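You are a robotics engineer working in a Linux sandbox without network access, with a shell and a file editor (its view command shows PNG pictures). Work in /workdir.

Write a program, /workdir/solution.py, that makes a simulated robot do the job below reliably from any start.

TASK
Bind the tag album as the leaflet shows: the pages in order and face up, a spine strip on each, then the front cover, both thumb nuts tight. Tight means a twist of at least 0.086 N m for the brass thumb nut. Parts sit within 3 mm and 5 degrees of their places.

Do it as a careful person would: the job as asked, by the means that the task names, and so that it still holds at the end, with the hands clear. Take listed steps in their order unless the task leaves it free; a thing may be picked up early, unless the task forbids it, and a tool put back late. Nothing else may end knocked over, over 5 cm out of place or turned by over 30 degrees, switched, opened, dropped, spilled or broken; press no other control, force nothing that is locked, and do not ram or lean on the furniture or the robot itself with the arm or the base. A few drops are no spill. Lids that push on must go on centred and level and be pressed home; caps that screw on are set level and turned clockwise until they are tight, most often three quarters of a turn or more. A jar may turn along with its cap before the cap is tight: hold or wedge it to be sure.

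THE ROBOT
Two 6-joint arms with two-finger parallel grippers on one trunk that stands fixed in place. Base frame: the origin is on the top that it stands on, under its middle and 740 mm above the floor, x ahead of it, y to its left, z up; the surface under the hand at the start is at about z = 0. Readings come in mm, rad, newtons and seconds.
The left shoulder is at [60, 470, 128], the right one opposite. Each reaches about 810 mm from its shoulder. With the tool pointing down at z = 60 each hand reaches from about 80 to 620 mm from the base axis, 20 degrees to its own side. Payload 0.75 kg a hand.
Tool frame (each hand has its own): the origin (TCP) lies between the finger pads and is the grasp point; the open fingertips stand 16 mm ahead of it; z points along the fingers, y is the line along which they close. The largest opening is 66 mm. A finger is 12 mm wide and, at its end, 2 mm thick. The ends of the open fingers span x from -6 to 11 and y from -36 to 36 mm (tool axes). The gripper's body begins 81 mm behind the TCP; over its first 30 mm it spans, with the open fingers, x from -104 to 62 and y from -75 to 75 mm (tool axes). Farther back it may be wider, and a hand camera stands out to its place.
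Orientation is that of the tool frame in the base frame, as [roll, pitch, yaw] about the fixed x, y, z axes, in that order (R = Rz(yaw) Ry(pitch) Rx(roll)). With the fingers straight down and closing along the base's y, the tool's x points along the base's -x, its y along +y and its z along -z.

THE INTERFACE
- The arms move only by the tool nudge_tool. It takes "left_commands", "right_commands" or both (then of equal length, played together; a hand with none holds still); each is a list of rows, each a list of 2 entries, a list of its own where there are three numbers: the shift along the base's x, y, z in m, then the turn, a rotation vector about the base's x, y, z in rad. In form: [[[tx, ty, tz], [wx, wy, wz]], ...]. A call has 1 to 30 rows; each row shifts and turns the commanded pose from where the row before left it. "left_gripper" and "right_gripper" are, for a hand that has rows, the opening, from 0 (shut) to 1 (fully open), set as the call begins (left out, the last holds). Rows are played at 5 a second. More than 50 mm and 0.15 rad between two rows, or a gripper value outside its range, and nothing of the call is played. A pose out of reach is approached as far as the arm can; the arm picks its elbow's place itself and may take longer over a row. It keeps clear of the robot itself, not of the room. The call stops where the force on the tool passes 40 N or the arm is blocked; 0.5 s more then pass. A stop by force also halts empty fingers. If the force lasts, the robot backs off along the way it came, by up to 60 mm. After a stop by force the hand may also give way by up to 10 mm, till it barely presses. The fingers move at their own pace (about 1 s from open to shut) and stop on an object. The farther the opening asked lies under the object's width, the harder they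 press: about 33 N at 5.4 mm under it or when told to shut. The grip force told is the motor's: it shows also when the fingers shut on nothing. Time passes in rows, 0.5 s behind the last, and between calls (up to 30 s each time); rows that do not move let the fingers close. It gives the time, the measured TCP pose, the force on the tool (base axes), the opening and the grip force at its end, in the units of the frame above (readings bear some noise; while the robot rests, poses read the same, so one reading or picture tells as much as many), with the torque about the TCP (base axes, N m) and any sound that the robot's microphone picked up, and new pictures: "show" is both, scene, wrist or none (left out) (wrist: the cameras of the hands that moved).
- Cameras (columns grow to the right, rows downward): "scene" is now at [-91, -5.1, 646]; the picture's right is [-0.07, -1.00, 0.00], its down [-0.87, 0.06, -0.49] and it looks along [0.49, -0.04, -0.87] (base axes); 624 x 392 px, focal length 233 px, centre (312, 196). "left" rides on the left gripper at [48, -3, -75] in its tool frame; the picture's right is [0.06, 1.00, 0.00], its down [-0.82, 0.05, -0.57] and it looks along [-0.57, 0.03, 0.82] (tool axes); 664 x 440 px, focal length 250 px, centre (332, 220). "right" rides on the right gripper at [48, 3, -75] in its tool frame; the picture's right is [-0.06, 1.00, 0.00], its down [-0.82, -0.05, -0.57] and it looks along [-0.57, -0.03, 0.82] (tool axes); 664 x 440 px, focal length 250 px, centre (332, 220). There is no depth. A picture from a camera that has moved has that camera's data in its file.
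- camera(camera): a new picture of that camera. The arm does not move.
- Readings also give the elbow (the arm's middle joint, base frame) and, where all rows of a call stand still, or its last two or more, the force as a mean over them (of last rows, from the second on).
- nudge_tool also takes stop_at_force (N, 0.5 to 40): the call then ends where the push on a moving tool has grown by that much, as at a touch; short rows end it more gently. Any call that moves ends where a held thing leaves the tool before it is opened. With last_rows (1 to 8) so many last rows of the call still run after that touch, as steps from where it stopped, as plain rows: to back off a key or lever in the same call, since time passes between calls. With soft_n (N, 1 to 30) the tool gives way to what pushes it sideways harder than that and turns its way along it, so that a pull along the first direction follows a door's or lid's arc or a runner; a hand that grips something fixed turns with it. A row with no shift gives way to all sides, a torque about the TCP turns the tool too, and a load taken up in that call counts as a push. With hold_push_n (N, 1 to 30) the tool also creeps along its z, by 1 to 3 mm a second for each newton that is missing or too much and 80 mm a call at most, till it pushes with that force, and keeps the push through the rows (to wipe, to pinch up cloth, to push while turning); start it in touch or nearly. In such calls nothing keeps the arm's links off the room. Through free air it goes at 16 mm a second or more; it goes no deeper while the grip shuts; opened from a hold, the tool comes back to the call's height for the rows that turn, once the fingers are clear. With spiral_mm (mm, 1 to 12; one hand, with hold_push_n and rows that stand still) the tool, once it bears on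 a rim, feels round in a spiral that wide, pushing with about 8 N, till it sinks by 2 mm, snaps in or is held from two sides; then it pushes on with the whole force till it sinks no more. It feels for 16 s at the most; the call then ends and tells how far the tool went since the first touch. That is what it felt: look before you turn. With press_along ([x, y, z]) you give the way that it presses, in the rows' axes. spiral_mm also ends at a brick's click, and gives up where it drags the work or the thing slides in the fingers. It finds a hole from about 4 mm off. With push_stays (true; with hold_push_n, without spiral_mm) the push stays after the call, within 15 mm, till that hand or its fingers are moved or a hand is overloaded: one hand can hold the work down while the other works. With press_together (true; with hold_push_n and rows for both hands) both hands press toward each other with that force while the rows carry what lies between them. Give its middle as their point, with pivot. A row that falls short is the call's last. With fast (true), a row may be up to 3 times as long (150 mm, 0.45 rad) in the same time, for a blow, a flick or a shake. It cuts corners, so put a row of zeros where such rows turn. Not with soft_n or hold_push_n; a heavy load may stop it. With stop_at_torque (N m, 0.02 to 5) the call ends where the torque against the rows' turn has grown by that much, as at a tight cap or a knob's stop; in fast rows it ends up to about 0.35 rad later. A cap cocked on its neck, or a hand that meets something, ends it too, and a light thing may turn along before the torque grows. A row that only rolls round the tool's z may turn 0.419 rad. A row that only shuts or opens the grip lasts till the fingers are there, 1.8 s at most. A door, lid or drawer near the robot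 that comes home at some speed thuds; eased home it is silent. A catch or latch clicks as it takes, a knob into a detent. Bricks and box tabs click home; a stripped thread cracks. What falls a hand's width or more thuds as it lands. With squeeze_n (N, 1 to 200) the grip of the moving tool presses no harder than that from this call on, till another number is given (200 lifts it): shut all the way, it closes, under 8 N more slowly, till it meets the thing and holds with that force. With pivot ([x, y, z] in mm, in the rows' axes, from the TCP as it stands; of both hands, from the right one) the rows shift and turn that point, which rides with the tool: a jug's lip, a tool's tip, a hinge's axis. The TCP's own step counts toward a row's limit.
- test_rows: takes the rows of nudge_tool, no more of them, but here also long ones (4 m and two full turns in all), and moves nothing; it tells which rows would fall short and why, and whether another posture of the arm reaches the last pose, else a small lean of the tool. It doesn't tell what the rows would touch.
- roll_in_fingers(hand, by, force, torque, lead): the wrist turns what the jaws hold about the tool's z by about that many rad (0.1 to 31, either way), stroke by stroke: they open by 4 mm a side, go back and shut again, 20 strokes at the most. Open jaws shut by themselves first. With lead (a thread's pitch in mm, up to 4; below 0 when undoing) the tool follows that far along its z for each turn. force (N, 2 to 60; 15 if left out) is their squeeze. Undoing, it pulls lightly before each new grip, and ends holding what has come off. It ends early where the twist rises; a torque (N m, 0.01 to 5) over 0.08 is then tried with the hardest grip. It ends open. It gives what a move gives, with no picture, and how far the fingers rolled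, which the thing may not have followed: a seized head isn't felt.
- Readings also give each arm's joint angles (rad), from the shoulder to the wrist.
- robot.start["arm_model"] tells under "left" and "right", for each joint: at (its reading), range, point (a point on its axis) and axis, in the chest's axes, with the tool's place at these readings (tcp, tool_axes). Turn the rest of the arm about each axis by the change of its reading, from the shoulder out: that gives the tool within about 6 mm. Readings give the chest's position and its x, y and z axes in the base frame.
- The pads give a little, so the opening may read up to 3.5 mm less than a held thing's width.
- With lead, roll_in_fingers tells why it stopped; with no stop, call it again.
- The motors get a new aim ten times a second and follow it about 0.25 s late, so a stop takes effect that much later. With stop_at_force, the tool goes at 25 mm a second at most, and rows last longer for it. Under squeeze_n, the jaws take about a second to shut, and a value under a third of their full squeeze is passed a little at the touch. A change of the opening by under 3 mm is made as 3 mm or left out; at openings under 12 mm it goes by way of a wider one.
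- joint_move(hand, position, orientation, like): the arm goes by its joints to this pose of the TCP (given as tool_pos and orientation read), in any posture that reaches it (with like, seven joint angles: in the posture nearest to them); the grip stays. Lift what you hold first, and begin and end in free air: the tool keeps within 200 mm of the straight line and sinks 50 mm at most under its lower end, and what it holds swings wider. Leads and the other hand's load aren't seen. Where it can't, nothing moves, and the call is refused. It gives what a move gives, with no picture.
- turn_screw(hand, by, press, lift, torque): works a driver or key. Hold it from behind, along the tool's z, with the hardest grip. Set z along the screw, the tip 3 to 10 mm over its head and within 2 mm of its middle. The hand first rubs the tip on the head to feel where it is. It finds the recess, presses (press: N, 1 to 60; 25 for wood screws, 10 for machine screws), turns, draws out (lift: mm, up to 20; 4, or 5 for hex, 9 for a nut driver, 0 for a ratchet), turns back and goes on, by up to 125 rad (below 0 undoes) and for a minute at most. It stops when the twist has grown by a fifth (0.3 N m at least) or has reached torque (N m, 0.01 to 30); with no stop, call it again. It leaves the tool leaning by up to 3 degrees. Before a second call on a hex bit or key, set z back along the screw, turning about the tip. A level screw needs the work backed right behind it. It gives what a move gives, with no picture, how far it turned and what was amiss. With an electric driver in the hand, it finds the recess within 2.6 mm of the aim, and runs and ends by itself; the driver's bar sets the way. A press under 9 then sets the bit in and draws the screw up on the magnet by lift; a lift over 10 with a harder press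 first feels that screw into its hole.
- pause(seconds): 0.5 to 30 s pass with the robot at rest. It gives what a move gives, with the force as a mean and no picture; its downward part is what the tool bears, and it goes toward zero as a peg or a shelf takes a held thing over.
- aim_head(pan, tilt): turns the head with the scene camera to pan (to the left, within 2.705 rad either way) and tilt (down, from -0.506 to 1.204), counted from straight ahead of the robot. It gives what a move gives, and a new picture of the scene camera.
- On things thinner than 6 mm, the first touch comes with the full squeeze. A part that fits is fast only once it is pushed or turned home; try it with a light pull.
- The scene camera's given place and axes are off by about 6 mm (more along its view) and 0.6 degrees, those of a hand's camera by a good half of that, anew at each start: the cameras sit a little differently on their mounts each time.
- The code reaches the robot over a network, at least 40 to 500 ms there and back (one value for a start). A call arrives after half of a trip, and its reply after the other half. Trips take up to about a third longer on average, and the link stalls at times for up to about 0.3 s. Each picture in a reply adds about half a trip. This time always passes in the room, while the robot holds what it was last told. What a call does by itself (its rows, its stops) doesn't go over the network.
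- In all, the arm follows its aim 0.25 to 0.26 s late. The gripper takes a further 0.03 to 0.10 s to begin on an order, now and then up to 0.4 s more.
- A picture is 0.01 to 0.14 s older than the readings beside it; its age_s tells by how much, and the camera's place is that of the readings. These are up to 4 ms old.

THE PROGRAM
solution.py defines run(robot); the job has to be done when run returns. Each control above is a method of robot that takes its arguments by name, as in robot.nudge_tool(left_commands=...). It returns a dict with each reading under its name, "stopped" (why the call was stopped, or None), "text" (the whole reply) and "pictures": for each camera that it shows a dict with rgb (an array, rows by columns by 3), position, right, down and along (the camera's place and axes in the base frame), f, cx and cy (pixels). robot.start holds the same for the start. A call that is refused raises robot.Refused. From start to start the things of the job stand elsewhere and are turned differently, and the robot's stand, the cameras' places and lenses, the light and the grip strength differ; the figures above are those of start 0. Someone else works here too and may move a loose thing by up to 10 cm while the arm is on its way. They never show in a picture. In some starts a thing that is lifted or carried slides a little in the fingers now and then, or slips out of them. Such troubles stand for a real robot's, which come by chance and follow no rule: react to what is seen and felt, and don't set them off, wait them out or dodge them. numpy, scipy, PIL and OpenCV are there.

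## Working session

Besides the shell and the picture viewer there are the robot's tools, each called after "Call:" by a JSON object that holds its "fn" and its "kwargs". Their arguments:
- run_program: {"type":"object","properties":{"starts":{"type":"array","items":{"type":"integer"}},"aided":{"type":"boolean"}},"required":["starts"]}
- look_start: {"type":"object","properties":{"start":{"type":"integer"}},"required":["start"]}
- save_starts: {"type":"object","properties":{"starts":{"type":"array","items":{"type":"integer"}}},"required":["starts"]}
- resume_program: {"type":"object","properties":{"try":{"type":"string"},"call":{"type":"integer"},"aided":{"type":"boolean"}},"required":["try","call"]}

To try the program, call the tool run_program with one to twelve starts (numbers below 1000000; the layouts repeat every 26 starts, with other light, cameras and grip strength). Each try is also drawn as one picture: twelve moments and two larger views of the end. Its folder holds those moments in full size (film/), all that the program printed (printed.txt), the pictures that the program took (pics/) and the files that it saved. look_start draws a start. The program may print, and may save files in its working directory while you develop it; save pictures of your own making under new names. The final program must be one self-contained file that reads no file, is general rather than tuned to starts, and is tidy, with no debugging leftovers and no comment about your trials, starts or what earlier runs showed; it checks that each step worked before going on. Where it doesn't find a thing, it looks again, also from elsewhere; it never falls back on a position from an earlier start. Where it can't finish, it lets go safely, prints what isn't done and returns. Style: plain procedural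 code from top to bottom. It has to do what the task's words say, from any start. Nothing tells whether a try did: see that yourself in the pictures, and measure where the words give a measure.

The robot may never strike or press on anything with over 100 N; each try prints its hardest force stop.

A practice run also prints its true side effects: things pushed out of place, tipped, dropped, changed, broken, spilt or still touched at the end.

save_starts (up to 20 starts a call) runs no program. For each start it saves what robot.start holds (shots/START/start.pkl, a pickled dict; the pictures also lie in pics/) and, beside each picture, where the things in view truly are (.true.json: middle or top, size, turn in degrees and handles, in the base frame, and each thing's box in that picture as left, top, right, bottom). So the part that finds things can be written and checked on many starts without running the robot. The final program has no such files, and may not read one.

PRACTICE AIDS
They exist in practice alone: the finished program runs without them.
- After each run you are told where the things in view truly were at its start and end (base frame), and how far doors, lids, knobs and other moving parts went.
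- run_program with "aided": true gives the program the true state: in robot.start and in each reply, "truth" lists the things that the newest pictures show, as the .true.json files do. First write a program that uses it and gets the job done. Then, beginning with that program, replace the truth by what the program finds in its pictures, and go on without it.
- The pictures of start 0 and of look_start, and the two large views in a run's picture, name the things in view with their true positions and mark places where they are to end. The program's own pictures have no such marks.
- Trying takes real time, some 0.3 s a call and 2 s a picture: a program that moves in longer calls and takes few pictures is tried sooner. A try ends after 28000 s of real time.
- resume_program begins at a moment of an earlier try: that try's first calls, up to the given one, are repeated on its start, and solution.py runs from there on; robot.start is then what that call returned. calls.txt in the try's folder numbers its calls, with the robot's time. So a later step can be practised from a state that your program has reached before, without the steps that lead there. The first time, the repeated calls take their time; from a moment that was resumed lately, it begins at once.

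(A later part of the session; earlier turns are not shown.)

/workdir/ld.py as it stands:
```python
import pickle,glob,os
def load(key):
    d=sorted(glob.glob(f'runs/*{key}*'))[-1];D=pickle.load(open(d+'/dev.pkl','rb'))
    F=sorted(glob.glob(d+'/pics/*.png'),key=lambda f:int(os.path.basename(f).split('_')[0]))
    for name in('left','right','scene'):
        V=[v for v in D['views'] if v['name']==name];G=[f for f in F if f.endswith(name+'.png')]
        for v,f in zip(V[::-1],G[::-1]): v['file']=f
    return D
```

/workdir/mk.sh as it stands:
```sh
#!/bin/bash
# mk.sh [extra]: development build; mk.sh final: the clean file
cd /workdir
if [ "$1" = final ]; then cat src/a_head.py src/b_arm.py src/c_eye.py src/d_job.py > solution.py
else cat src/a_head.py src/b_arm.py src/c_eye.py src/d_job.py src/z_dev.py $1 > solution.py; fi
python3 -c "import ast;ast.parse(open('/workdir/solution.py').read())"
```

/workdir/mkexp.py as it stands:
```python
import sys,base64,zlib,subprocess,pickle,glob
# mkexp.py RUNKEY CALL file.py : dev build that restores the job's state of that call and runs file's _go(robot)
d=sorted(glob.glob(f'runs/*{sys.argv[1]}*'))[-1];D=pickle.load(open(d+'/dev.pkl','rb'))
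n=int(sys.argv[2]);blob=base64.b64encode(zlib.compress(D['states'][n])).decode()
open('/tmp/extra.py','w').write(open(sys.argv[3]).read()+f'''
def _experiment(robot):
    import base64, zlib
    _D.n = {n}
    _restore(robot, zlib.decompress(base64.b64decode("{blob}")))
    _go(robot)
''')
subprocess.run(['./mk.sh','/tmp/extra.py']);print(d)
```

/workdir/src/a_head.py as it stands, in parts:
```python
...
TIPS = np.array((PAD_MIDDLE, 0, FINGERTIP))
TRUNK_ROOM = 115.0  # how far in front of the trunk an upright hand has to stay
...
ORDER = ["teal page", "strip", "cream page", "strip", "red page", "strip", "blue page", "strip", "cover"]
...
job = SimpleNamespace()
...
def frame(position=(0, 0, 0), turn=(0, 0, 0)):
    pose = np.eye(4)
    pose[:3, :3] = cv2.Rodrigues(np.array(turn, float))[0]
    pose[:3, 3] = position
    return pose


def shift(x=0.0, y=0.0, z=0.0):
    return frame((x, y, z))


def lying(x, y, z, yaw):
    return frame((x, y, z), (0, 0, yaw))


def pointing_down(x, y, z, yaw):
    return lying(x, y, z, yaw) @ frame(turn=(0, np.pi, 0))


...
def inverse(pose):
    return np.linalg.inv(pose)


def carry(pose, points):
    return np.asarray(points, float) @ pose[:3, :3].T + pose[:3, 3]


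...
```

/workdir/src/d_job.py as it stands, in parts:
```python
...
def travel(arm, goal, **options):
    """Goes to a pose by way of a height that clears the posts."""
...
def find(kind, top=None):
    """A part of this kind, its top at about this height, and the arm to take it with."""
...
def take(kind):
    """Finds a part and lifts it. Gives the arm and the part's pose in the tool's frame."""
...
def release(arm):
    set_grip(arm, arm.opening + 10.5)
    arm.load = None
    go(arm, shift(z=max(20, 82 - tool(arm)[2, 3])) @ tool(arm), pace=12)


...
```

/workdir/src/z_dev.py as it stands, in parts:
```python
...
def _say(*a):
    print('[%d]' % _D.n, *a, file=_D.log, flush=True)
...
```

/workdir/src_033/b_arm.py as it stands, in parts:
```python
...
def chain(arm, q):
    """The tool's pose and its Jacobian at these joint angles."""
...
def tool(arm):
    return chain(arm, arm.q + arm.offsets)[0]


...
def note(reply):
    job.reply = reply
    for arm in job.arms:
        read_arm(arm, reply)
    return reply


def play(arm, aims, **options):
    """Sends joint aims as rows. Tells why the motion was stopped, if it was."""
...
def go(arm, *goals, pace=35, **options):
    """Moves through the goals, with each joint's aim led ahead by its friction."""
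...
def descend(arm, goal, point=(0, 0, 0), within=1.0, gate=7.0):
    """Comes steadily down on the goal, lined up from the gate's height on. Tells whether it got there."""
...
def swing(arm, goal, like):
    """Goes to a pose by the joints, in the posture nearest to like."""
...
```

Call:
{"fn": "resume_program", "kwargs": {"try": "runs/033_start10", "call": 262, "aided": true}}

```text
start 10: the program ran to its end; ended at 941 s after 265 calls; force stops 0; side effects: none; picture: runs/034_start10/film.png
truly, at the start (base frame, mm): album back with two posts middle [268.0, 45.0, 23.0], turned -118.0 degrees; black spine strip middle [232.0, -300.0, 16.0], turned -90.0 degrees; teal tag page middle [340.0, 247.0, 17.0], turned -94.0 degrees; black spine strip middle [274.0, -300.0, 16.0], turned -90.0 degrees; cream tag page middle [264.0, 412.0, 17.0], turned -94.0 degrees; black spine strip middle [316.0, -300.0, 16.0], turned -90.0 degrees; red tag page middle [350.0, 406.0, 17.0], turned -94.0 degrees; black spine strip middle [358.0, -300.0, 16.0], turned -90.0 degrees; blue tag page middle [254.0, 252.0, 17.0], turned -94.0 degrees; album front cover middle [338.0, -140.0, 16.0], turned -90.0 degrees; brass thumb nut middle [250.0, -122.0, 13.0], turned 93.0 degrees; brass thumb nut middle [247.0, -172.0, 13.0], turned -90.0 degrees; album parts board middle [295.0, -220.0, 7.0], turned -90.0 degrees; tag page board middle [302.0, 329.0, 7.0], turned -94.0 degrees; tag album leaflet middle [535.0, -13.0, 133.0], turned -91.0 degrees; red ribbon reel middle [575.0, -400.0, 12.0], turned -90.0 degrees
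truly, at the end (base frame, mm): album back with two posts middle [157.0, 1.0, 23.0], turned -89.0 degrees; teal tag page middle [157.0, 1.0, 12.0], turned -89.0 degrees; black spine strip middle [274.0, -300.0, 16.0], turned -90.0 degrees; cream tag page middle [157.0, 1.0, 18.0], turned -89.0 degrees; black spine strip middle [316.0, -300.0, 16.0], turned -90.0 degrees; red tag page middle [350.0, 406.0, 17.0], turned -94.0 degrees; black spine strip middle [358.0, -300.0, 16.0], turned -90.0 degrees; blue tag page middle [254.0, 252.0, 17.0], turned -94.0 degrees; album front cover middle [338.0, -140.0, 16.0], turned -90.0 degrees; brass thumb nut middle [250.0, -122.0, 13.0], turned 93.0 degrees; brass thumb nut middle [247.0, -172.0, 13.0], turned -90.0 degrees; napkin middle [250.0, -503.0, 20.0], its own corners [[241.0, -415.0, 1.0], [227.0, -485.0, 6.0], [240.0, -607.0, 1.0], [331.0, -444.0, 1.0]], 24% lying open; album parts board middle [295.0, -220.0, 7.0], turned -90.0 degrees; red ribbon reel middle [575.0, -400.0, 12.0], turned -90.0 degrees; tag page board middle [302.0, 329.0, 7.0], turned -94.0 degrees; tag album leaflet middle [535.0, -13.0, 133.0], turned -91.0 degrees
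trying again: it found no way there; nothing moved
trying again: the left arm fell short
trying again: the left arm fell short
trying again: the left arm fell short
trying again: the left arm fell short
trying again: the left arm fell short
trying again: the left arm fell short
```

```bash
cd /workdir; grep -v "  fit\| nut " runs/034_start10/dev.txt | cut -c1-200 | head -70
```

```text
[262] == bind [cream page 2]
[264]   measure cream page [(124.1 29.0 12.4 | 21.16 0.47 -90.31) 0.84]
[266]   measure cream page [(124.4 29.0 12.5 | 21.12 0.39 -90.10) 0.96]
[266] DRAG cream page (124.4 29.0 12.5 | 21.12 0.39 -90.10) [-1.  0. -0.]
[279]   descend False z 25.5 [ 1.   -0.83 -5.9 ] [0.05 0.05 0.35] F [-0.2, 3.0, 3.2]
[282] DRAGGED to (89.4 170.0 3.0 | 0.00 0.00 -90.10)
[284]   measure cream page [(120.4 23.4 8.3 | 15.87 0.67 -88.45) 0.77]
[286]   measure cream page [(120.3 27.0 11.4 | 19.77 -0.14 -88.62) 0.95]
[292] go TROUBLE the left arm fell short
[292] clear_hands TROUBLE the left arm fell short
[294] == regain_album []
[296]   posts [1.86 1.3 ] [1.1  0.15 0.  ] 0.13
[298]   posts [1.85 1.35] [-0.07  0.29  0.  ] 0.06
[298] CHECK ('cream page', 2) False (158.1 6.9 9.0 | 0.00 0.00 -88.87)
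[298] == bind [cream page 2]
[300]   measure cream page [(120.2 27.0 11.1 | 19.88 -0.12 -88.61) 0.95]
[300] DRAG cream page (120.2 27.0 11.1 | 19.88 -0.12 -88.61) [-1.   -0.02 -0.  ]
[312]   descend False z 24.1 [ 0.16  1.02 -6.06] [0.54 0.49 0.34] F [0.3, 2.6, 4.3]
[315] DRAGGED to (88.0 170.0 3.0 | 0.00 0.00 -88.61)
[317]   measure cream page [(118.9 26.4 6.2 | 8.37 -1.99 91.37) 0.77]
[319]   measure cream page [(117.2 25.6 10.8 | 18.40 -0.19 -88.56) 0.95]
[322] step_down TROUBLE the left arm fell short
[322] descend TROUBLE the left arm fell short
[322] pick TROUBLE the left arm fell short
[322] bind TROUBLE the left arm fell short
[326] == regain_album []
[329]   posts [1.79 1.37] [ 0.27 -0.15  0.  ] -0.09
[331]   posts [1.87 1.34] [0.17 0.03 0.  ] -0.08
[331] CHECK ('cream page', 2) False (158.0 6.5 9.0 | 0.00 0.00 -89.04)
[331] == bind [cream page 2]
[333]   measure cream page [(117.1 26.0 10.7 | 18.32 -0.16 -88.55) 0.95]
[333] DRAG cream page (117.1 26.0 10.7 | 18.32 -0.16 -88.55) [-1.   -0.03 -0.  ]
[346]   descend False z 23.7 [ 0.33  0.6  -5.59] [0.55 0.09 0.  ] F [-0.2, 3.2, 3.8]
[349] DRAGGED to (88.0 170.0 3.0 | 0.00 0.00 -88.55)
[351]   measure cream page [(116.9 26.9 10.3 | -18.40 -0.54 90.02) 0.80]
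[353]   measure cream page [(117.1 29.3 10.9 | 18.62 -0.07 -90.12) 0.96]
[356] step_down TROUBLE the left arm fell short
[356] descend TROUBLE the left arm fell short
[356] pick TROUBLE the left arm fell short
[356] bind TROUBLE the left arm fell short
[360] == regain_album []
[362]   posts [1.82 1.34] [0.29 0.1  0.  ] 0.24
[364]   posts [1.84 1.39] [ 0.04 -0.15  0.  ] -0.05
[364] CHECK ('cream page', 2) False (158.0 6.2 9.0 | 0.00 0.00 -88.85)
[364] == bind [cream page 2]
[366]   measure cream page [(116.8 29.4 10.8 | 18.70 -0.15 -90.03) 0.95]
[366] DRAG cream page (116.8 29.4 10.8 | 18.70 -0.15 -90.03) [-1.  0. -0.]
[378]   descend False z 23.8 [ 1.88  1.35 -5.62] [0.31 0.21 0.11] F [0.2, -2.6, 5.4]
[381] DRAGGED to (88.0 170.0 3.0 | 0.00 0.00 -90.03)
[383]   measure cream page [(116.1 26.9 10.2 | -17.98 -0.67 89.93) 0.83]
[385]   measure cream page [(116.5 29.0 10.9 | 18.41 -0.11 -90.09) 0.95]
[388] step_down TROUBLE the left arm fell short
[388] descend TROUBLE the left arm fell short
[388] pick TROUBLE the left arm fell short
[388] bind TROUBLE the left arm fell short
[392] == regain_album []
[395]   posts [1.79 1.33] [0.14 0.4  0.  ] 0.09
[397]   posts [1.8  1.31] [ 0.17 -0.22  0.  ] -0.26
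[397] CHECK ('cream page', 2) False (158.2 5.8 9.0 | 0.00 0.00 -89.02)
[397] == bind [cream page 2]
[399]   measure cream page [(116.2 28.8 10.5 | 18.36 -0.23 -90.04) 0.96]
[399] DRAG cream page (116.2 28.8 10.5 | 18.36 -0.23 -90.04) [-1.  0. -0.]
[412]   descend False z 23.5 [ 1.71  1.23 -5.65] [0.65 0.39 0.22] F [-0.8, -0.6, 5.6]
[415] DRAGGED to (88.0 170.0 3.0 | 0.00 0.00 -90.04)
[417]   measure cream page [(116.2 26.0 9.9 | -17.72 -0.50 89.77) 0.78]
[419]   measure cream page [(116.4 28.3 10.6 | 18.25 -0.03 -90.14) 0.94]
[422] step_down TROUBLE the left arm fell short
[422] descend TROUBLE the left arm fell short
[422] pick TROUBLE the left arm fell short
[422] bind TROUBLE the left arm fell short
```

```bash
cd /workdir; python3 sh.py 034_start10 266,286,319,353 1.1 2; ls runs/034_start10/film; sed -n 1,30p runs/034_start10/calls.txt | tr '\n' ';'; grep -v "  fit\| nut " runs/034_start10/dev.txt | cut -c1-200 | sed -n 70,110p
```

```text
00_0s.png
01_48s.png
02_82s.png
03_106s.png
04_150s.png
05_220s.png
06_310s.png
07_433s.png
08_603s.png
09_705s.png
10_830s.png
11_941s.png
1 1.2 s aim_head;2 2.1 s joint_move;3 8.8 s nudge_tool;4 11.0 s nudge_tool;5 11.8 s joint_move;6 18.4 s nudge_tool;7 21.1 s nudge_tool;8 27.3 s nudge_tool;9 28.1 s nudge_tool;10 34.4 s nudge_tool;11 40.6 s nudge_tool;12 41.5 s nudge_tool;13 47.8 s nudge_tool;14 47.9 s camera;15 54.1 s nudge_tool;16 55.0 s nudge_tool;17 58.4 s nudge_tool;18 59.2 s nudge_tool;19 61.6 s nudge_tool;20 62.4 s nudge_tool;21 64.8 s nudge_tool;22 65.6 s nudge_tool;23 69.1 s nudge_tool;24 69.9 s nudge_tool;25 72.9 s nudge_tool;26 73.7 s nudge_tool;27 76.6 s nudge_tool;28 77.4 s nudge_tool;29 80.3 s nudge_tool;30 81.9 s nudge_tool;[422] bind TROUBLE the left arm fell short
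[426] == regain_album []
[429]   posts [1.84 1.35] [0.44 0.55 0.  ] 0.19
[431]   posts [1.78 1.38] [ 0.1 -0.2  0. ] -0.20
[431] CHECK ('cream page', 2) False (158.5 5.3 9.0 | 0.00 0.00 -89.03)
[431] == bind [cream page 2]
[433]   measure cream page [(116.4 28.5 10.7 | 18.19 -0.20 -90.21) 0.95]
[433] DRAG cream page (116.4 28.5 10.7 | 18.19 -0.20 -90.21) [-1.  0. -0.]
[445]   descend False z 23.7 [ 1.89 -1.85 -5.67] [-0.54  0.18  0.24] F [0.1, 3.0, 0.6]
[448] DRAGGED to (88.0 170.0 3.0 | 0.00 0.00 -90.21)
[450]   measure cream page [(115.3 26.2 9.1 | -16.80 0.12 89.78) 0.81]
[452]   measure cream page [(115.3 27.7 10.6 | 17.89 -0.13 -90.18) 0.95]
[455] step_down TROUBLE the left arm fell short
[455] descend TROUBLE the left arm fell short
[455] pick TROUBLE the left arm fell short
[455] bind TROUBLE the left arm fell short
[459] == regain_album []
[462]   posts [1.87 1.33] [0.12 0.04 0.  ] -0.13
[464]   posts [1.85 1.36] [-0.25 -0.16  0.  ] 0.07
[464] CHECK ('cream page', 2) False (158.4 5.4 9.0 | 0.00 0.00 -89.09)
[464] == bind [cream page 2]
[466]   measure cream page [(115.5 27.8 10.6 | 17.92 -0.04 -90.26) 0.96]
[466] DRAG cream page (115.5 27.8 10.6 | 17.92 -0.04 -90.26) [-1.  0. -0.]
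[479]   descend False z 23.6 [-0.27  1.28 -5.63] [ 0.55  0.1  -0.  ] F [1.2, 1.6, 4.7]
[482] DRAGGED to (88.0 170.0 3.0 | 0.00 0.00 -90.26)
[484]   measure cream page [(98.9 146.2 3.2 | 0.26 0.45 -96.92) 0.97]
[486]   measure cream page [(99.3 146.6 3.0 | 0.33 0.21 -96.92) 0.98]
[499]   descend False z 14.3 [-0.08  0.15 -1.35] [0.35 0.4  0.09] F [1.8, 0.6, 7.0]
[500]    before grip cream tag page [99.0, 144.0, 3.0] -98.0 (99.0 143.5 15.6 | 179.56 0.30 82.99)
[501]    opening 53.3
[507]   descend True z 72.6 [-0.06  0.41  0.37] [-0.28  0.16 -0.01] F [-0.1, -0.3, 1.1]
[508]   held cream page (3.4 0.1 12.3 | -179.63 -0.08 -179.86) opening 53.3 grip 15.8
[508]   posts [1.53 1.24] [1.17 0.15 0.  ] 0.41
[517]   descend True z 55.8 [-0.33 -0.49  1.55] [-0.13  0.25 -0.07] F [-0.3, -1.3, 2.3]
[518]   held cream page (3.5 0.1 12.3 | -179.85 -0.04 -179.86) opening 53.3 grip 15.5
[522]   descend True z 31.0 [-0.66 -0.45  0.42] [-0.14  0.03  0.01] F [-1.2, 6.0, 1.6]
[527]   posts [1.3  1.52] [-1.18 -0.05  0.  ] 0.08
[527] CHECK ('cream page', 2) True (158.5 5.4 9.0 | 0.00 0.00 -88.61)
[527] True
```

View /workdir/pics/m.png

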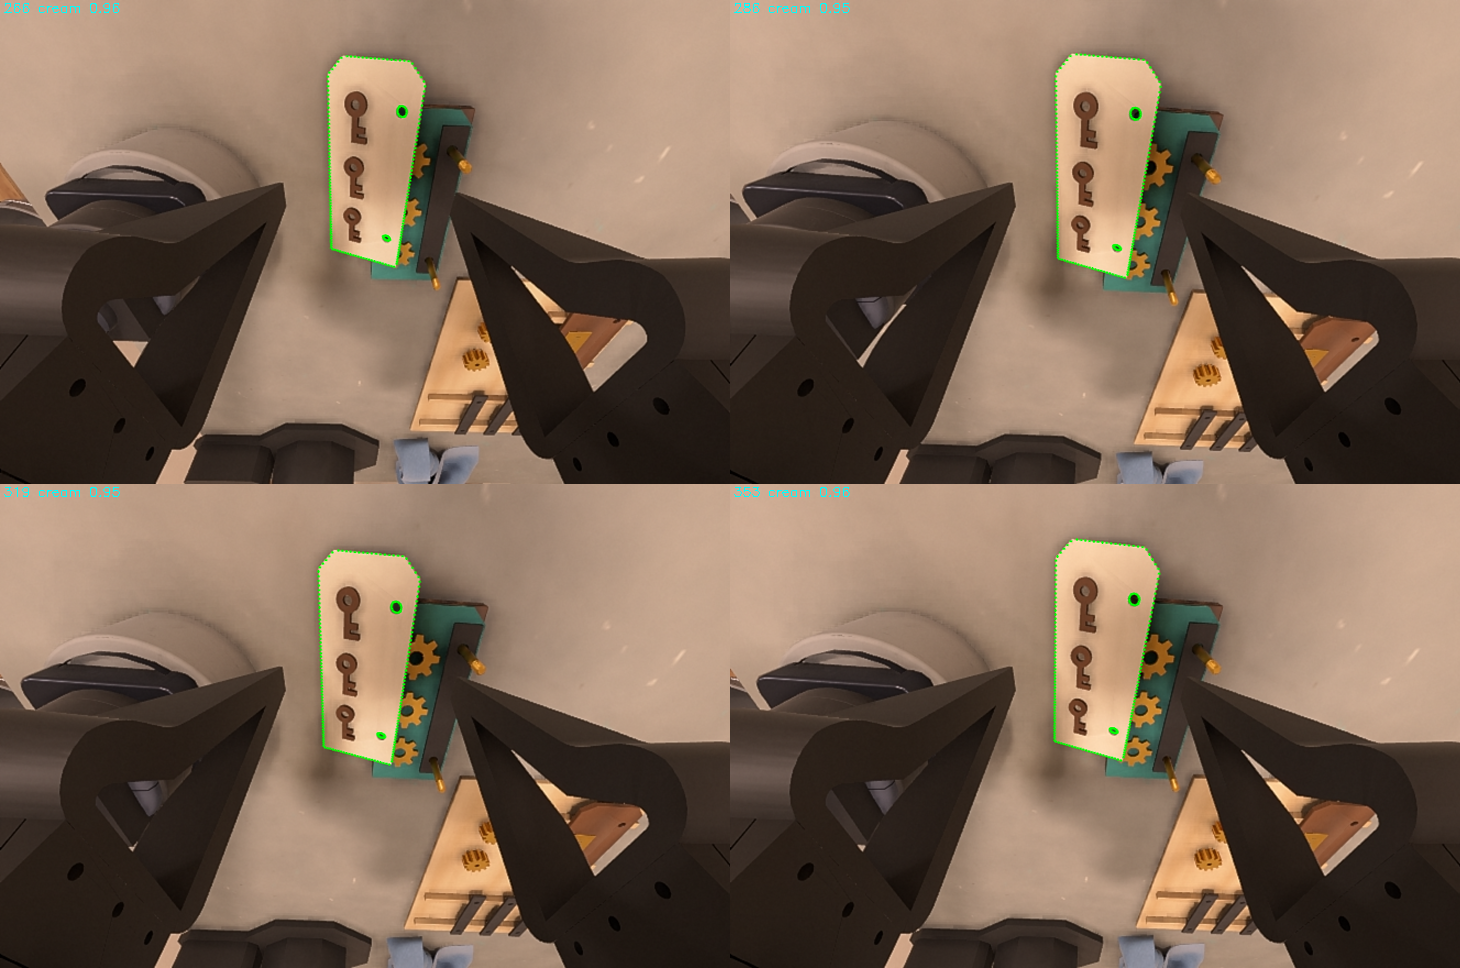

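```bash
cd /workdir; cat > src/e7.py <<'E'
def _go(robot):
    kind = ORDER[job.bound]
    arm, pose = find(kind)
    def tips_at(point, up):
        leaning = frame(point + (0, 0, up), (0, np.clip((TRUNK_ROOM - point[0]) / 100, 0, 0.4), 0))
        return leaning @ pointing_down(0, 0, 0, -arm.side * np.pi / 2) @ frame(-TIPS)
    def rep(label):
        play(arm, [arm.aim] * 3, show='wrist')
        t = [t for t in job.reply['truth'] if 'cream' in t['name']]
        _say(label, 'tips', carry(tool(arm), TIPS), 'aim', carry(chain(arm, arm.aim - arm.sag + arm.offsets)[0], TIPS), 'F', job.reply['left_ft_force'], t and (t[0]['centre'], t[0]['yaw'], t[0]['tilt']))
    start = pose[:3, 3]
    go(arm, tips_at(start, 35), pace=15, left_gripper=0.0)
    descend(arm, tips_at(start, -3), TIPS, within=2, gate=12)
    rep('touch')
    sag = arm.sag
    for p in [(0, 0, -5), (-7, 0, -7), (-14, 0, -9), (-21, 0, -11), (-28, 0, -13), (-35, 0, -15), (-35, 30, -17), (-35, 60, -17), (-35, 100, -17)]:
        go(arm, tips_at(start + p, 0), pace=8); arm.sag = sag
        rep(p)
    go(arm, shift(z=70) @ tool(arm), pace=15)
E
python3 mkexp.py 033_start10 262 src/e7.py
```

```text
runs/033_start10
```

Call:
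{"fn": "resume_program", "kwargs": {"try": "runs/033_start10", "call": 262, "aided": true}}

```text
start 10: the program ran to its end; ended at 533 s after 37 calls; force stops 0; side effects: none; picture: runs/035_start10/film.png
truly, at the start (base frame, mm): album back with two posts middle [268.0, 45.0, 23.0], turned -118.0 degrees; black spine strip middle [232.0, -300.0, 16.0], turned -90.0 degrees; teal tag page middle [340.0, 247.0, 17.0], turned -94.0 degrees; black spine strip middle [274.0, -300.0, 16.0], turned -90.0 degrees; cream tag page middle [264.0, 412.0, 17.0], turned -94.0 degrees; black spine strip middle [316.0, -300.0, 16.0], turned -90.0 degrees; red tag page middle [350.0, 406.0, 17.0], turned -94.0 degrees; black spine strip middle [358.0, -300.0, 16.0], turned -90.0 degrees; blue tag page middle [254.0, 252.0, 17.0], turned -94.0 degrees; album front cover middle [338.0, -140.0, 16.0], turned -90.0 degrees; brass thumb nut middle [250.0, -122.0, 13.0], turned 93.0 degrees; brass thumb nut middle [247.0, -172.0, 13.0], turned -90.0 degrees; album parts board middle [295.0, -220.0, 7.0], turned -90.0 degrees; tag page board middle [302.0, 329.0, 7.0], turned -94.0 degrees; tag album leaflet middle [535.0, -13.0, 133.0], turned -91.0 degrees; red ribbon reel middle [575.0, -400.0, 12.0], turned -90.0 degrees
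truly, at the end (base frame, mm): black spine strip middle [173.0, 4.0, 14.0], turned -89.0 degrees; teal tag page middle [156.0, 3.0, 12.0], turned -89.0 degrees; black spine strip middle [274.0, -300.0, 16.0], turned -90.0 degrees; cream tag page middle [123.0, 25.0, 13.0], turned -90.0 degrees; black spine strip middle [316.0, -300.0, 16.0], turned -90.0 degrees; red tag page middle [350.0, 406.0, 17.0], turned -94.0 degrees; black spine strip middle [358.0, -300.0, 16.0], turned -90.0 degrees; blue tag page middle [254.0, 252.0, 17.0], turned -94.0 degrees; album front cover middle [338.0, -140.0, 16.0], turned -90.0 degrees; brass thumb nut middle [250.0, -122.0, 13.0], turned 93.0 degrees; brass thumb nut middle [247.0, -172.0, 13.0], turned -90.0 degrees; napkin middle [250.0, -503.0, 20.0], its own corners [[241.0, -415.0, 1.0], [227.0, -485.0, 6.0], [240.0, -607.0, 1.0], [331.0, -444.0, 1.0]], 24% lying open; tag page board middle [302.0, 329.0, 7.0], turned -94.0 degrees; album parts board middle [295.0, -220.0, 7.0], turned -90.0 degrees; red ribbon reel middle [575.0, -400.0, 12.0], turned -90.0 degrees; cone of jute string middle [645.0, -560.0, 61.0], turned 90.0 degrees
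```

```bash
cd /workdir; grep -v "  fit\| nut " runs/035_start10/dev.txt | cut -c1-200 | head -70
```

```text
[264]   measure cream page [(124.2 28.8 12.5 | 21.11 0.39 -90.26) 0.82]
[266]   measure cream page [(124.3 28.7 12.5 | 21.04 0.49 -90.19) 0.95]
[279]   descend False z 25.5 [ 1.03  0.23 -5.78] [ 0.27  0.07 -0.17] F [-0.6, 0.5, 2.7]
[280] touch tips [123.46  28.87  15.42] aim [121.43  32.85   7.24] F [0.4, -0.2, 3.4] ([122.0, 25.0, 13.0], -91.0, 20)
[282] (0, 0, -5) tips [123.5   28.34  15.1 ] aim [125.13  32.13   0.92] F [-1.9, 4.2, 13.1] ([123.0, 25.0, 13.0], -91.0, 21)
[284] (-7, 0, -7) tips [117.81  24.63  12.91] aim [114.64  31.7   -1.07] F [-0.5, 0.8, 10.7] ([122.0, 25.0, 13.0], -90.0, 21)
[286] (-14, 0, -9) tips [110.63  25.3   10.35] aim [111.15  32.13  -3.02] F [-0.3, 1.9, 9.8] ([122.0, 25.0, 13.0], -91.0, 22)
[288] (-21, 0, -11) tips [103.06  26.03   4.26] aim [104.1   32.09  -4.96] F [-0.6, -2.3, 5.2] ([122.0, 25.0, 13.0], -91.0, 22)
[290] (-28, 0, -13) tips [96.99 28.35 -0.19] aim [97.04 32.05 -6.89] F [-0.1, 1.5, 3.8] ([122.0, 25.0, 13.0], -91.0, 21)
[292] (-35, 0, -15) tips [96.84 28.27 -0.19] aim [89.99 32.01 -8.81] F [1.4, 3.2, 6.0] ([123.0, 25.0, 13.0], -90.0, 21)
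[294] (-35, 30, -17) tips [90.67 56.41  0.22] aim [90.48 58.95 -0.62] F [0.4, -2.0, -0.9] ([123.0, 25.0, 13.0], -90.0, 21)
[296] (-35, 60, -17) tips [89.45 86.    0.02] aim [90.36 89.   -0.94] F [0.5, -4.4, -0.8] ([123.0, 25.0, 13.0], -90.0, 21)
[298] (-35, 100, -17) tips [ 89.78 125.83   1.05] aim [ 90.19 129.06  -1.36] F [0.4, -4.1, -2.6] ([123.0, 25.0, 13.0], -90.0, 21)
```

```bash
cd /workdir; cat > src/e7.py <<'E'
def _go(robot):
    kind = ORDER[job.bound]
    def tips_at(point, up):
        leaning = frame(point + (0, 0, up), (0, np.clip((TRUNK_ROOM - point[0]) / 100, 0, 0.4), 0))
        return leaning @ pointing_down(0, 0, 0, -arm.side * np.pi / 2) @ frame(-TIPS)
    def rep(label):
        play(arm, [arm.aim] * 3, show='wrist')
        t = [t for t in job.reply['truth'] if 'cream' in t['name']]
        _say(label, 'tips', carry(tool(arm), TIPS), 'aim', carry(chain(arm, arm.aim - arm.sag + arm.offsets)[0], TIPS), 'F', job.reply['left_ft_force'], t and (t[0]['centre'], t[0]['yaw'], t[0]['tilt']))
    for way, at in (([(0, 0, -2), (0, 20, -2), (0, 40, -2), (0, 80, -2), (0, 120, -6), (0, 150, -10)], (0, 5, 0)), ([(0, 0, -2), (10, 0, -2), (30, 0, -2), (0, 0, -2), (0, 30, -2)], (0, 15, 0))):
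        arm, pose = find(kind)
        start = carry(pose, at)
        go(arm, tips_at(start, 35), pace=15, left_gripper=0.0)
        descend(arm, tips_at(start, -3), TIPS, within=2, gate=12)
        rep('touch')
        sag = arm.sag
        for p in way:
            go(arm, tips_at(start + p, 0), pace=8); arm.sag = sag
            rep(p)
        go(arm, shift(z=70) @ tool(arm), pace=15)
        job.places[kind].insert(0, lying(*carry(tool(arm), TIPS)[:2], 3, -np.pi / 2))
E
python3 mkexp.py 033_start10 262 src/e7.py
```

```text
runs/033_start10
```

Call:
{"fn": "resume_program", "kwargs": {"try": "runs/033_start10", "call": 262, "aided": true}}

```text
start 10: the program ran to its end; ended at 569 s after 62 calls; force stops 0; side effects: none; picture: runs/036_start10/film.png
truly, at the start (base frame, mm): album back with two posts middle [268.0, 45.0, 23.0], turned -118.0 degrees; black spine strip middle [232.0, -300.0, 16.0], turned -90.0 degrees; teal tag page middle [340.0, 247.0, 17.0], turned -94.0 degrees; black spine strip middle [274.0, -300.0, 16.0], turned -90.0 degrees; cream tag page middle [264.0, 412.0, 17.0], turned -94.0 degrees; black spine strip middle [316.0, -300.0, 16.0], turned -90.0 degrees; red tag page middle [350.0, 406.0, 17.0], turned -94.0 degrees; black spine strip middle [358.0, -300.0, 16.0], turned -90.0 degrees; blue tag page middle [254.0, 252.0, 17.0], turned -94.0 degrees; album front cover middle [338.0, -140.0, 16.0], turned -90.0 degrees; brass thumb nut middle [250.0, -122.0, 13.0], turned 93.0 degrees; brass thumb nut middle [247.0, -172.0, 13.0], turned -90.0 degrees; album parts board middle [295.0, -220.0, 7.0], turned -90.0 degrees; tag page board middle [302.0, 329.0, 7.0], turned -94.0 degrees; tag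 album leaflet middle [535.0, -13.0, 133.0], turned -91.0 degrees; red ribbon reel middle [575.0, -400.0, 12.0], turned -90.0 degrees
truly, at the end (base frame, mm): album back with two posts middle [156.0, 4.0, 23.0], turned -90.0 degrees; black spine strip middle [173.0, 4.0, 14.0], turned -90.0 degrees; teal tag page middle [157.0, 3.0, 12.0], turned -89.0 degrees; black spine strip middle [274.0, -300.0, 16.0], turned -90.0 degrees; cream tag page middle [112.0, 27.0, 11.0], turned -89.0 degrees; black spine strip middle [316.0, -300.0, 16.0], turned -90.0 degrees; red tag page middle [350.0, 406.0, 17.0], turned -94.0 degrees; black spine strip middle [358.0, -300.0, 16.0], turned -90.0 degrees; blue tag page middle [254.0, 252.0, 17.0], turned -94.0 degrees; album front cover middle [338.0, -140.0, 16.0], turned -90.0 degrees; brass thumb nut middle [250.0, -122.0, 13.0], turned 93.0 degrees; brass thumb nut middle [247.0, -172.0, 13.0], turned -90.0 degrees; napkin middle [250.0, -503.0, 20.0], its own corners [[241.0, -415.0, 1.0], [227.0, -485.0, 6.0], [240.0, -607.0, 1.0], [331.0, -444.0, 1.0]], 24% lying open; album parts board middle [295.0, -220.0, 7.0], turned -90.0 degrees; tag page board middle [302.0, 329.0, 7.0], turned -94.0 degrees; red ribbon reel middle [575.0, -400.0, 12.0], turned -90.0 degrees
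```

```bash
cd /workdir; grep -v "  fit\| nut " runs/036_start10/dev.txt | cut -c1-200 | head -70
```

```text
[264]   measure cream page [(124.3 28.8 12.2 | 20.78 0.35 -90.25) 0.81]
[266]   measure cream page [(124.3 28.7 12.5 | 21.15 0.47 -90.18) 0.96]
[280]   descend False z 27.3 [ 0.48  1.71 -2.35] [ 0.62 -0.04 -0.17] F [0.7, -1.5, 6.7]
[281] touch tips [128.6   27.    13.78] aim [129.6   33.17   6.45] F [-0.8, -2.1, 5.1] ([123.0, 26.0, 13.0], -91.0, 20)
[283] (0, 0, -2) tips [128.91  28.    14.1 ] aim [131.27  28.68   8.26] F [-1.8, 4.6, 2.6] ([123.0, 26.0, 13.0], -91.0, 20)
[285] (0, 20, -2) tips [129.15  46.5   14.7 ] aim [131.07  49.53  16.16] F [0.0, -4.7, -1.6] ([123.0, 26.0, 13.0], -91.0, 20)
[287] (0, 40, -2) tips [130.03  66.4   15.15] aim [130.07  69.42  15.95] F [0.7, -5.7, -1.7] ([123.0, 26.0, 13.0], -91.0, 20)
[289] (0, 80, -2) tips [129.54 105.78  17.35] aim [129.9  109.49  15.53] F [0.5, -4.5, -1.9] ([123.0, 26.0, 13.0], -91.0, 20)
[291] (0, 120, -6) tips [129.1  146.69  14.55] aim [129.75 149.5   11.12] F [0.9, -3.2, -2.0] ([123.0, 26.0, 13.0], -91.0, 20)
[293] (0, 150, -10) tips [128.83 176.6   11.25] aim [129.63 179.5    6.81] F [-0.6, -4.0, -1.2] ([123.0, 26.0, 13.0], -91.0, 20)
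[296]   measure cream page [(127.3 26.7 4.2 | 8.48 -1.09 90.04) 0.71]
[298]   measure cream page [(124.9 28.3 12.2 | 20.94 0.26 -90.00) 0.95]
[312]   descend False z 30.6 [-0.52  0.52 -2.62] [ 0.31 -0.38  0.02] F [-0.4, 1.2, 4.1]
[313] touch tips [139.45  27.82  17.22] aim [137.83  31.56   8.41] F [-1.0, 2.1, 4.7] ([123.0, 26.0, 18.0], -91.0, 1)
[315] (0, 0, -2) tips [140.01  26.08  17.37] aim [137.69  27.62  11.52] F [0.7, -0.6, 3.1] ([123.0, 25.0, 18.0], -91.0, 0)
[317] (10, 0, -2) tips [148.83  27.79  17.37] aim [150.32  28.12  11.5 ] F [-2.6, 2.8, 0.1] ([126.0, 26.0, 18.0], -91.0, 0)
[319] (30, 0, -2) tips [168.92  28.27  16.  ] aim [170.33  28.19  11.46] F [-2.6, 4.5, 0.7] ([126.0, 27.0, 14.0], -89.0, 24)
[321] (0, 0, -2) tips [140.86  29.06  17.75] aim [136.59  28.29  19.67] F [1.7, -5.4, -1.0] ([112.0, 27.0, 11.0], -89.0, 16)
[323] (0, 30, -2) tips [138.59  58.25  19.3 ] aim [140.03  58.99  19.35] F [0.5, -6.1, -1.4] ([112.0, 27.0, 11.0], -89.0, 17)
```

```bash
cd /workdir; sed -i 's/for way, at in .*/for way, at in (([(0, 0, -9), (0, 20, -9), (0, 40, -9), (0, 80, -9), (0, 120, -12), (0, 150, -16)], (0, -5, 0)), ([(0, 0, -9), (10, 0, -9), (30, 0, -9), (0, 0, -9), (0, 30, -9)], (0, 15, 0))):/' src/e7.py; python3 mkexp.py 033_start10 262 src/e7.py
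```

```text
runs/033_start10
```

Call:
{"fn": "resume_program", "kwargs": {"try": "runs/033_start10", "call": 262, "aided": true}}

```text
start 10: the program ran to its end; ended at 569 s after 62 calls; force stops 0; side effects: none; picture: runs/037_start10/film.png
truly, at the start (base frame, mm): album back with two posts middle [268.0, 45.0, 23.0], turned -118.0 degrees; black spine strip middle [232.0, -300.0, 16.0], turned -90.0 degrees; teal tag page middle [340.0, 247.0, 17.0], turned -94.0 degrees; black spine strip middle [274.0, -300.0, 16.0], turned -90.0 degrees; cream tag page middle [264.0, 412.0, 17.0], turned -94.0 degrees; black spine strip middle [316.0, -300.0, 16.0], turned -90.0 degrees; red tag page middle [350.0, 406.0, 17.0], turned -94.0 degrees; black spine strip middle [358.0, -300.0, 16.0], turned -90.0 degrees; blue tag page middle [254.0, 252.0, 17.0], turned -94.0 degrees; album front cover middle [338.0, -140.0, 16.0], turned -90.0 degrees; brass thumb nut middle [250.0, -122.0, 13.0], turned 93.0 degrees; brass thumb nut middle [247.0, -172.0, 13.0], turned -90.0 degrees; album parts board middle [295.0, -220.0, 7.0], turned -90.0 degrees; tag page board middle [302.0, 329.0, 7.0], turned -94.0 degrees; tag album leaflet middle [535.0, -13.0, 133.0], turned -91.0 degrees; red ribbon reel middle [575.0, -400.0, 12.0], turned -90.0 degrees
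truly, at the end (base frame, mm): album back with two posts middle [159.0, 0.0, 23.0], turned -90.0 degrees; black spine strip middle [176.0, 1.0, 14.0], turned -90.0 degrees; teal tag page middle [159.0, 0.0, 12.0], turned -90.0 degrees; black spine strip middle [274.0, -300.0, 16.0], turned -90.0 degrees; cream tag page middle [109.0, 90.0, 3.0], turned -105.0 degrees; black spine strip middle [316.0, -300.0, 16.0], turned -90.0 degrees; red tag page middle [350.0, 406.0, 17.0], turned -94.0 degrees; black spine strip middle [358.0, -300.0, 16.0], turned -90.0 degrees; blue tag page middle [254.0, 252.0, 17.0], turned -94.0 degrees; album front cover middle [338.0, -140.0, 16.0], turned -90.0 degrees; brass thumb nut middle [250.0, -122.0, 13.0], turned 93.0 degrees; brass thumb nut middle [247.0, -172.0, 13.0], turned -90.0 degrees; napkin middle [250.0, -503.0, 20.0], its own corners [[241.0, -415.0, 1.0], [227.0, -485.0, 6.0], [240.0, -607.0, 1.0], [331.0, -444.0, 1.0]], 24% lying open; tag page board middle [302.0, 329.0, 7.0], turned -94.0 degrees; album parts board middle [295.0, -220.0, 7.0], turned -90.0 degrees; red ribbon reel middle [575.0, -400.0, 12.0], turned -90.0 degrees
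```

```bash
cd /workdir; grep -v "  fit\| nut " runs/037_start10/dev.txt | cut -c1-200 | head -70
```

```text
[264]   measure cream page [(124.1 28.7 12.1 | 20.76 0.41 -90.36) 0.85]
[266]   measure cream page [(124.2 28.8 12.4 | 21.15 0.35 -90.13) 0.95]
[279]   descend False z 23.6 [ 2.13  0.21 -5.51] [0.25 0.48 0.45] F [0.3, 0.0, 2.2]
[280] touch tips [117.32  28.8   13.01] aim [116.71  33.34   5.23] F [-0.8, 1.1, 2.7] ([123.0, 26.0, 13.0], -91.0, 21)
[282] (0, 0, -9) tips [116.6   26.09  12.34] aim [120.4   32.34  -5.01] F [-1.8, 5.0, 16.8] ([123.0, 25.0, 13.0], -91.0, 21)
[284] (0, 20, -9) tips [115.03  41.46  11.57] aim [120.75  49.35   5.43] F [-1.9, -5.6, 3.2] ([123.0, 28.0, 13.0], -90.0, 22)
[286] (0, 40, -9) tips [118.17  63.04   9.74] aim [120.67  69.39   5.22] F [-1.3, -6.1, 1.4] ([123.0, 42.0, 13.0], -91.0, 21)
[288] (0, 80, -9) tips [117.63 103.87   9.62] aim [120.51 109.46   4.8 ] F [0.1, -4.5, 0.8] ([113.0, 83.0, 10.0], -103.0, 15)
[290] (0, 120, -12) tips [119.56 143.24   8.45] aim [121.15 149.63   1.39] F [-0.3, -4.6, 2.4] ([113.0, 93.0, 12.0], -104.0, 8)
[292] (0, 150, -16) tips [119.8  175.7    1.43] aim [120.24 179.48  -2.91] F [-0.4, -2.7, -2.3] ([113.0, 95.0, 9.0], -103.0, 14)
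[295]   measure cream page [(113.2 96.6 9.5 | 13.54 0.48 -102.20) 0.96]
[297]   measure cream page [(113.7 97.0 9.3 | 14.30 0.00 -102.24) 0.98]
[312]   descend False z 26.0 [-0.5   0.72 -1.79] [ 0.33  0.37 -0.51] F [-0.5, 1.3, 5.3]
[313] touch tips [128.44  93.    11.88] aim [129.06  98.98   3.62] F [-0.2, 2.0, 5.8] ([114.0, 93.0, 12.0], -104.0, 7)
[315] (0, 0, -9) tips [128.63  92.32  11.35] aim [128.39  97.55  -1.76] F [-1.7, 3.2, 15.7] ([114.0, 92.0, 11.0], -104.0, 7)
[317] (10, 0, -9) tips [130.03  90.57  11.6 ] aim [139.12  93.68   0.56] F [-4.4, 6.8, 14.3] ([115.0, 91.0, 11.0], -104.0, 7)
[319] (30, 0, -9) tips [157.61  91.98   4.21] aim [159.99  93.97   0.51] F [-2.2, 3.6, 1.1] ([117.0, 90.0, 10.0], -105.0, 15)
[321] (0, 0, -9) tips [128.31  92.97   6.05] aim [125.9   94.05   7.37] F [0.8, -4.4, -1.5] ([109.0, 90.0, 3.0], -105.0, 0)
[323] (0, 30, -9) tips [127.17 122.73   8.01] aim [128.81 124.63   7.05] F [0.4, -4.6, -1.5] ([109.0, 90.0, 3.0], -105.0, 0)
```

```bash
cd /workdir; cat > src/e7.py <<'E'
def _go(robot):
  for kind, key in (('strip', 'strip'), ('red page', 'red')):
    arm, held = take(kind)
    spot = lying(150, 200 * arm.side, 3.5, -np.pi / 2)
    travel(arm, shift(z=20) @ spot @ inverse(held)); descend(arm, spot @ inverse(held), within=3, gate=0); release(arm)
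    job.places[kind] = [spot]
    def tips_at(point, up):
        return frame(point + (0, 0, up)) @ pointing_down(0, 0, 0, -arm.side * np.pi / 2) @ frame(-TIPS)
    def rep(label):
        t = [t for t in job.reply['truth'] if key in t['name'] and t['centre'][0] < 215 and abs(t['centre'][1]) > 100]
        _say(label, 'tips', carry(tool(arm), TIPS), 'F', job.reply[arm.name + '_ft_force'], t and (t[0]['centre'], t[0]['yaw'], t[0]['tilt']))
    for push in (3, 10):
        arm, pose = find(kind)
        start = carry(pose, (0, 0 if kind == 'strip' else 8, 0))
        go(arm, tips_at(start, 35), pace=15, **{arm.name + '_gripper': 0.0})
        descend(arm, tips_at(start, 3), TIPS, within=2, gate=12)
        for step, n in (((0, 0), 6), ((-3, 0), 5), ((-3, 0), 5), ((3, 0), 10), ((0, 3), 8), ((0, -3), 8)):
            note(robot.nudge_tool(**{arm.name + '_commands': [[[step[0] / 1000, step[1] / 1000, 0], [0, 0, 0]]] * n}, hold_push_n=push, show='wrist'))
            rep((push, step, n))
        note(robot.nudge_tool(**{arm.name + '_commands': [[[0, 0, 0.012], [0, 0, 0]]] * 7}))
        swing(arm, tool(arm), arm.q)
E
python3 mkexp.py 033_start10 262 src/e7.py
```

```text
runs/033_start10
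```

Call:
{"fn": "resume_program", "kwargs": {"try": "runs/033_start10", "call": 262, "aided": true}}

```text
start 10: the program ran to its end; ended at 692 s after 132 calls; force stops 0; side effects: none; picture: runs/038_start10/film.png
truly, at the start (base frame, mm): album back with two posts middle [268.0, 45.0, 23.0], turned -118.0 degrees; black spine strip middle [232.0, -300.0, 16.0], turned -90.0 degrees; teal tag page middle [340.0, 247.0, 17.0], turned -94.0 degrees; black spine strip middle [274.0, -300.0, 16.0], turned -90.0 degrees; cream tag page middle [264.0, 412.0, 17.0], turned -94.0 degrees; black spine strip middle [316.0, -300.0, 16.0], turned -90.0 degrees; red tag page middle [350.0, 406.0, 17.0], turned -94.0 degrees; black spine strip middle [358.0, -300.0, 16.0], turned -90.0 degrees; blue tag page middle [254.0, 252.0, 17.0], turned -94.0 degrees; album front cover middle [338.0, -140.0, 16.0], turned -90.0 degrees; brass thumb nut middle [250.0, -122.0, 13.0], turned 93.0 degrees; brass thumb nut middle [247.0, -172.0, 13.0], turned -90.0 degrees; album parts board middle [295.0, -220.0, 7.0], turned -90.0 degrees; tag page board middle [302.0, 329.0, 7.0], turned -94.0 degrees; tag album leaflet middle [535.0, -13.0, 133.0], turned -91.0 degrees; red ribbon reel middle [575.0, -400.0, 12.0], turned -90.0 degrees
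truly, at the end (base frame, mm): album back with two posts middle [159.0, 6.0, 23.0], turned -89.0 degrees; black spine strip middle [156.0, -190.0, 2.0], turned -90.0 degrees; teal tag page middle [159.0, 6.0, 12.0], turned -89.0 degrees; black spine strip middle [274.0, -300.0, 16.0], turned -90.0 degrees; cream tag page middle [122.0, 27.0, 12.0], turned -90.0 degrees; black spine strip middle [316.0, -300.0, 16.0], turned -90.0 degrees; red tag page middle [126.0, 193.0, 3.0], turned -89.0 degrees; black spine strip middle [358.0, -300.0, 16.0], turned -90.0 degrees; blue tag page middle [254.0, 252.0, 17.0], turned -94.0 degrees; album front cover middle [338.0, -140.0, 16.0], turned -90.0 degrees; brass thumb nut middle [250.0, -122.0, 13.0], turned 93.0 degrees; brass thumb nut middle [247.0, -172.0, 13.0], turned -90.0 degrees; napkin middle [250.0, -503.0, 20.0], its own corners [[241.0, -415.0, 1.0], [227.0, -485.0, 6.0], [240.0, -607.0, 1.0], [331.0, -444.0, 1.0]], 24% lying open; tag page board middle [302.0, 329.0, 7.0], turned -94.0 degrees; album parts board middle [295.0, -220.0, 7.0], turned -90.0 degrees; red ribbon reel middle [575.0, -400.0, 12.0], turned -90.0 degrees
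```

```bash
cd /workdir; grep -v "  fit\| nut \|nudge_tool\|NOTE" runs/038_start10/dev.txt | cut -c1-200 | head -70
```

```text
[266]   measure strip [(174.8 7.4 14.8 | 0.48 -0.77 91.04) 0.92]
[268]   measure strip [(174.4 7.5 15.0 | 0.31 -0.87 91.10) 0.93]
[278]   descend False z 26.3 [-0.41 -0.39 -4.81] [-0.09  0.25 -0.47] F [-2.0, -3.2, 2.7]
[279]    before grip black spine strip [173.0, 6.0, 14.0] -89.0 (174.8 10.8 31.1 | -179.75 0.08 -88.43)
[280]    opening 15.1
[286]   descend True z 19.6 [-1.54  0.13  0.61] [ 0.05  0.74 -0.78] F [0.0, 1.4, 1.4]
[290]   measure strip [(152.0 -197.7 2.0 | -1.06 -0.35 90.66) 1.00]
[299]   descend True z 21.0 [ 0.61 -0.83 -0.54] [-0.13  0.08  0.06] F [0.6, 1.3, 2.0]
[300] (3, (0, 0), 6) tips [ 151.39 -197.24    2.18] F [-0.8, 0.0, 12.6] ([147.0, -199.0, 2.0], -90.0, 0)
[301] (3, (-3, 0), 5) tips [ 140.51 -197.32    2.32] F [2.7, 3.3, 4.2] ([141.0, -198.0, 2.0], -90.0, 0)
[302] (3, (-3, 0), 5) tips [ 126.44 -197.56    2.32] F [4.8, 1.2, 5.5] ([129.0, -197.0, 3.0], -90.0, 9)
[303] (3, (3, 0), 10) tips [ 145.87 -201.27   -0.39] F [-3.2, -1.8, 2.7] ([151.0, -198.0, 2.0], -89.0, 0)
[304] (3, (0, 3), 8) tips [ 149.96 -181.31   -0.39] F [-1.0, -6.1, 5.0] ([155.0, -196.0, 2.0], -90.0, 0)
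[305] (3, (0, -3), 8) tips [ 149.62 -190.68   -0.54] F [0.5, 8.2, 3.3] ([155.0, -196.0, 2.0], -90.0, 0)
[309]   measure strip [(160.7 -195.1 1.5 | -1.39 -0.75 90.84) 0.99]
[318]   descend True z 20.5 [-0.5  -0.51  0.19] [0.14 0.15 0.22] F [-0.3, 0.5, 2.5]
[319] (10, (0, 0), 6) tips [ 161.26 -194.71    2.39] F [-0.6, 1.7, 4.1] ([155.0, -196.0, 2.0], -90.0, 0)
[320] (10, (-3, 0), 5) tips [ 154.92 -193.96    2.32] F [5.1, 1.2, 8.3] ([150.0, -195.0, 2.0], -89.0, 0)
[321] (10, (-3, 0), 5) tips [ 141.15 -192.86    2.23] F [6.5, 1.7, 11.2] ([138.0, -193.0, 2.0], -89.0, 0)
[322] (10, (3, 0), 10) tips [ 153.41 -194.46    2.43] F [-7.2, -3.1, 8.8] ([150.0, -195.0, 2.0], -89.0, 0)
[323] (10, (0, 3), 8) tips [ 160.64 -177.85    2.44] F [-2.4, -10.4, 14.5] ([157.0, -179.0, 2.0], -90.0, 0)
[324] (10, (0, -3), 8) tips [ 160.87 -184.21    2.4 ] F [-0.2, 8.2, 10.8] ([156.0, -185.0, 2.0], -90.0, 0)
[328] survey red page [(350, 408)]
[330]   measure red page [(346.1 411.7 17.5 | 0.73 -0.03 -92.71) 0.95]
[338]   descend True z 28.8 [ 0.74 -0.56 -0.04] [-0.49 -0.24  0.65] F [-0.5, 0.6, 1.5]
[339]    before grip red tag page [350.0, 406.0, 17.0] -94.0 (345.1 409.3 28.7 | -179.73 -0.48 86.64)
[340]    opening 53.3
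[353]   descend False z 14.8 [-0.44  1.83 -0.86] [ 0.48  0.64 -0.11] F [1.3, 0.2, 11.9]
[357]   measure red page [(150.9 197.8 2.8 | 0.38 0.29 -89.57) 0.95]
[367]   descend True z 21.8 [-1.28 -0.83  0.74] [ 0.11 -0.19 -0.26] F [-1.1, 1.3, -0.3]
[368] (3, (0, 0), 6) tips [161.23 196.73   2.67] F [-1.6, 3.8, 8.3] ([152.0, 195.0, 3.0], -90.0, 0)
[369] (3, (-3, 0), 5) tips [150.65 194.13   2.55] F [3.6, -3.0, 2.9] ([149.0, 194.0, 3.0], -90.0, 0)
[370] (3, (-3, 0), 5) tips [138.2  193.06   2.69] F [5.0, -2.4, 6.8] ([136.0, 193.0, 3.0], -90.0, 0)
[371] (3, (3, 0), 10) tips [156.6  195.85   2.66] F [-2.6, 3.1, 3.9] ([140.0, 193.0, 3.0], -90.0, 0)
[372] (3, (0, 3), 8) tips [159.3  213.04   2.7 ] F [0.6, -4.9, 3.3] ([140.0, 196.0, 3.0], -90.0, 0)
[373] (3, (0, -3), 8) tips [161.62 199.13   2.57] F [-0.3, 5.0, 4.0] ([140.0, 193.0, 3.0], -90.0, 0)
[377]   measure red page [(139.8 196.2 2.6 | 0.53 0.06 -88.86) 0.94]
[386]   descend True z 21.7 [ 0.82 -0.04  0.04] [-0.16 -0.15 -0.38] F [0.2, 0.4, 0.6]
[387] (10, (0, 0), 6) tips [147.33 194.87   2.68] F [1.1, -0.7, 4.7] ([140.0, 193.0, 3.0], -90.0, 0)
[388] (10, (-3, 0), 5) tips [140.16 193.03   2.62] F [5.7, -2.3, 8.5] ([138.0, 193.0, 3.0], -90.0, 0)
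[389] (10, (-3, 0), 5) tips [127.16 191.97   2.59] F [5.5, -1.2, 9.5] ([125.0, 192.0, 3.0], -89.0, 0)
[390] (10, (3, 0), 10) tips [139.   192.78   2.66] F [-5.5, 2.0, 11.3] ([125.0, 192.0, 3.0], -89.0, 0)
[391] (10, (0, 3), 8) tips [144.93 207.44   2.61] F [-0.7, -6.9, 11.5] ([125.0, 193.0, 3.0], -89.0, 0)
[392] (10, (0, -3), 8) tips [146.99 200.4    2.54] F [-0.3, 6.5, 6.5] ([126.0, 193.0, 3.0], -89.0, 0)
```

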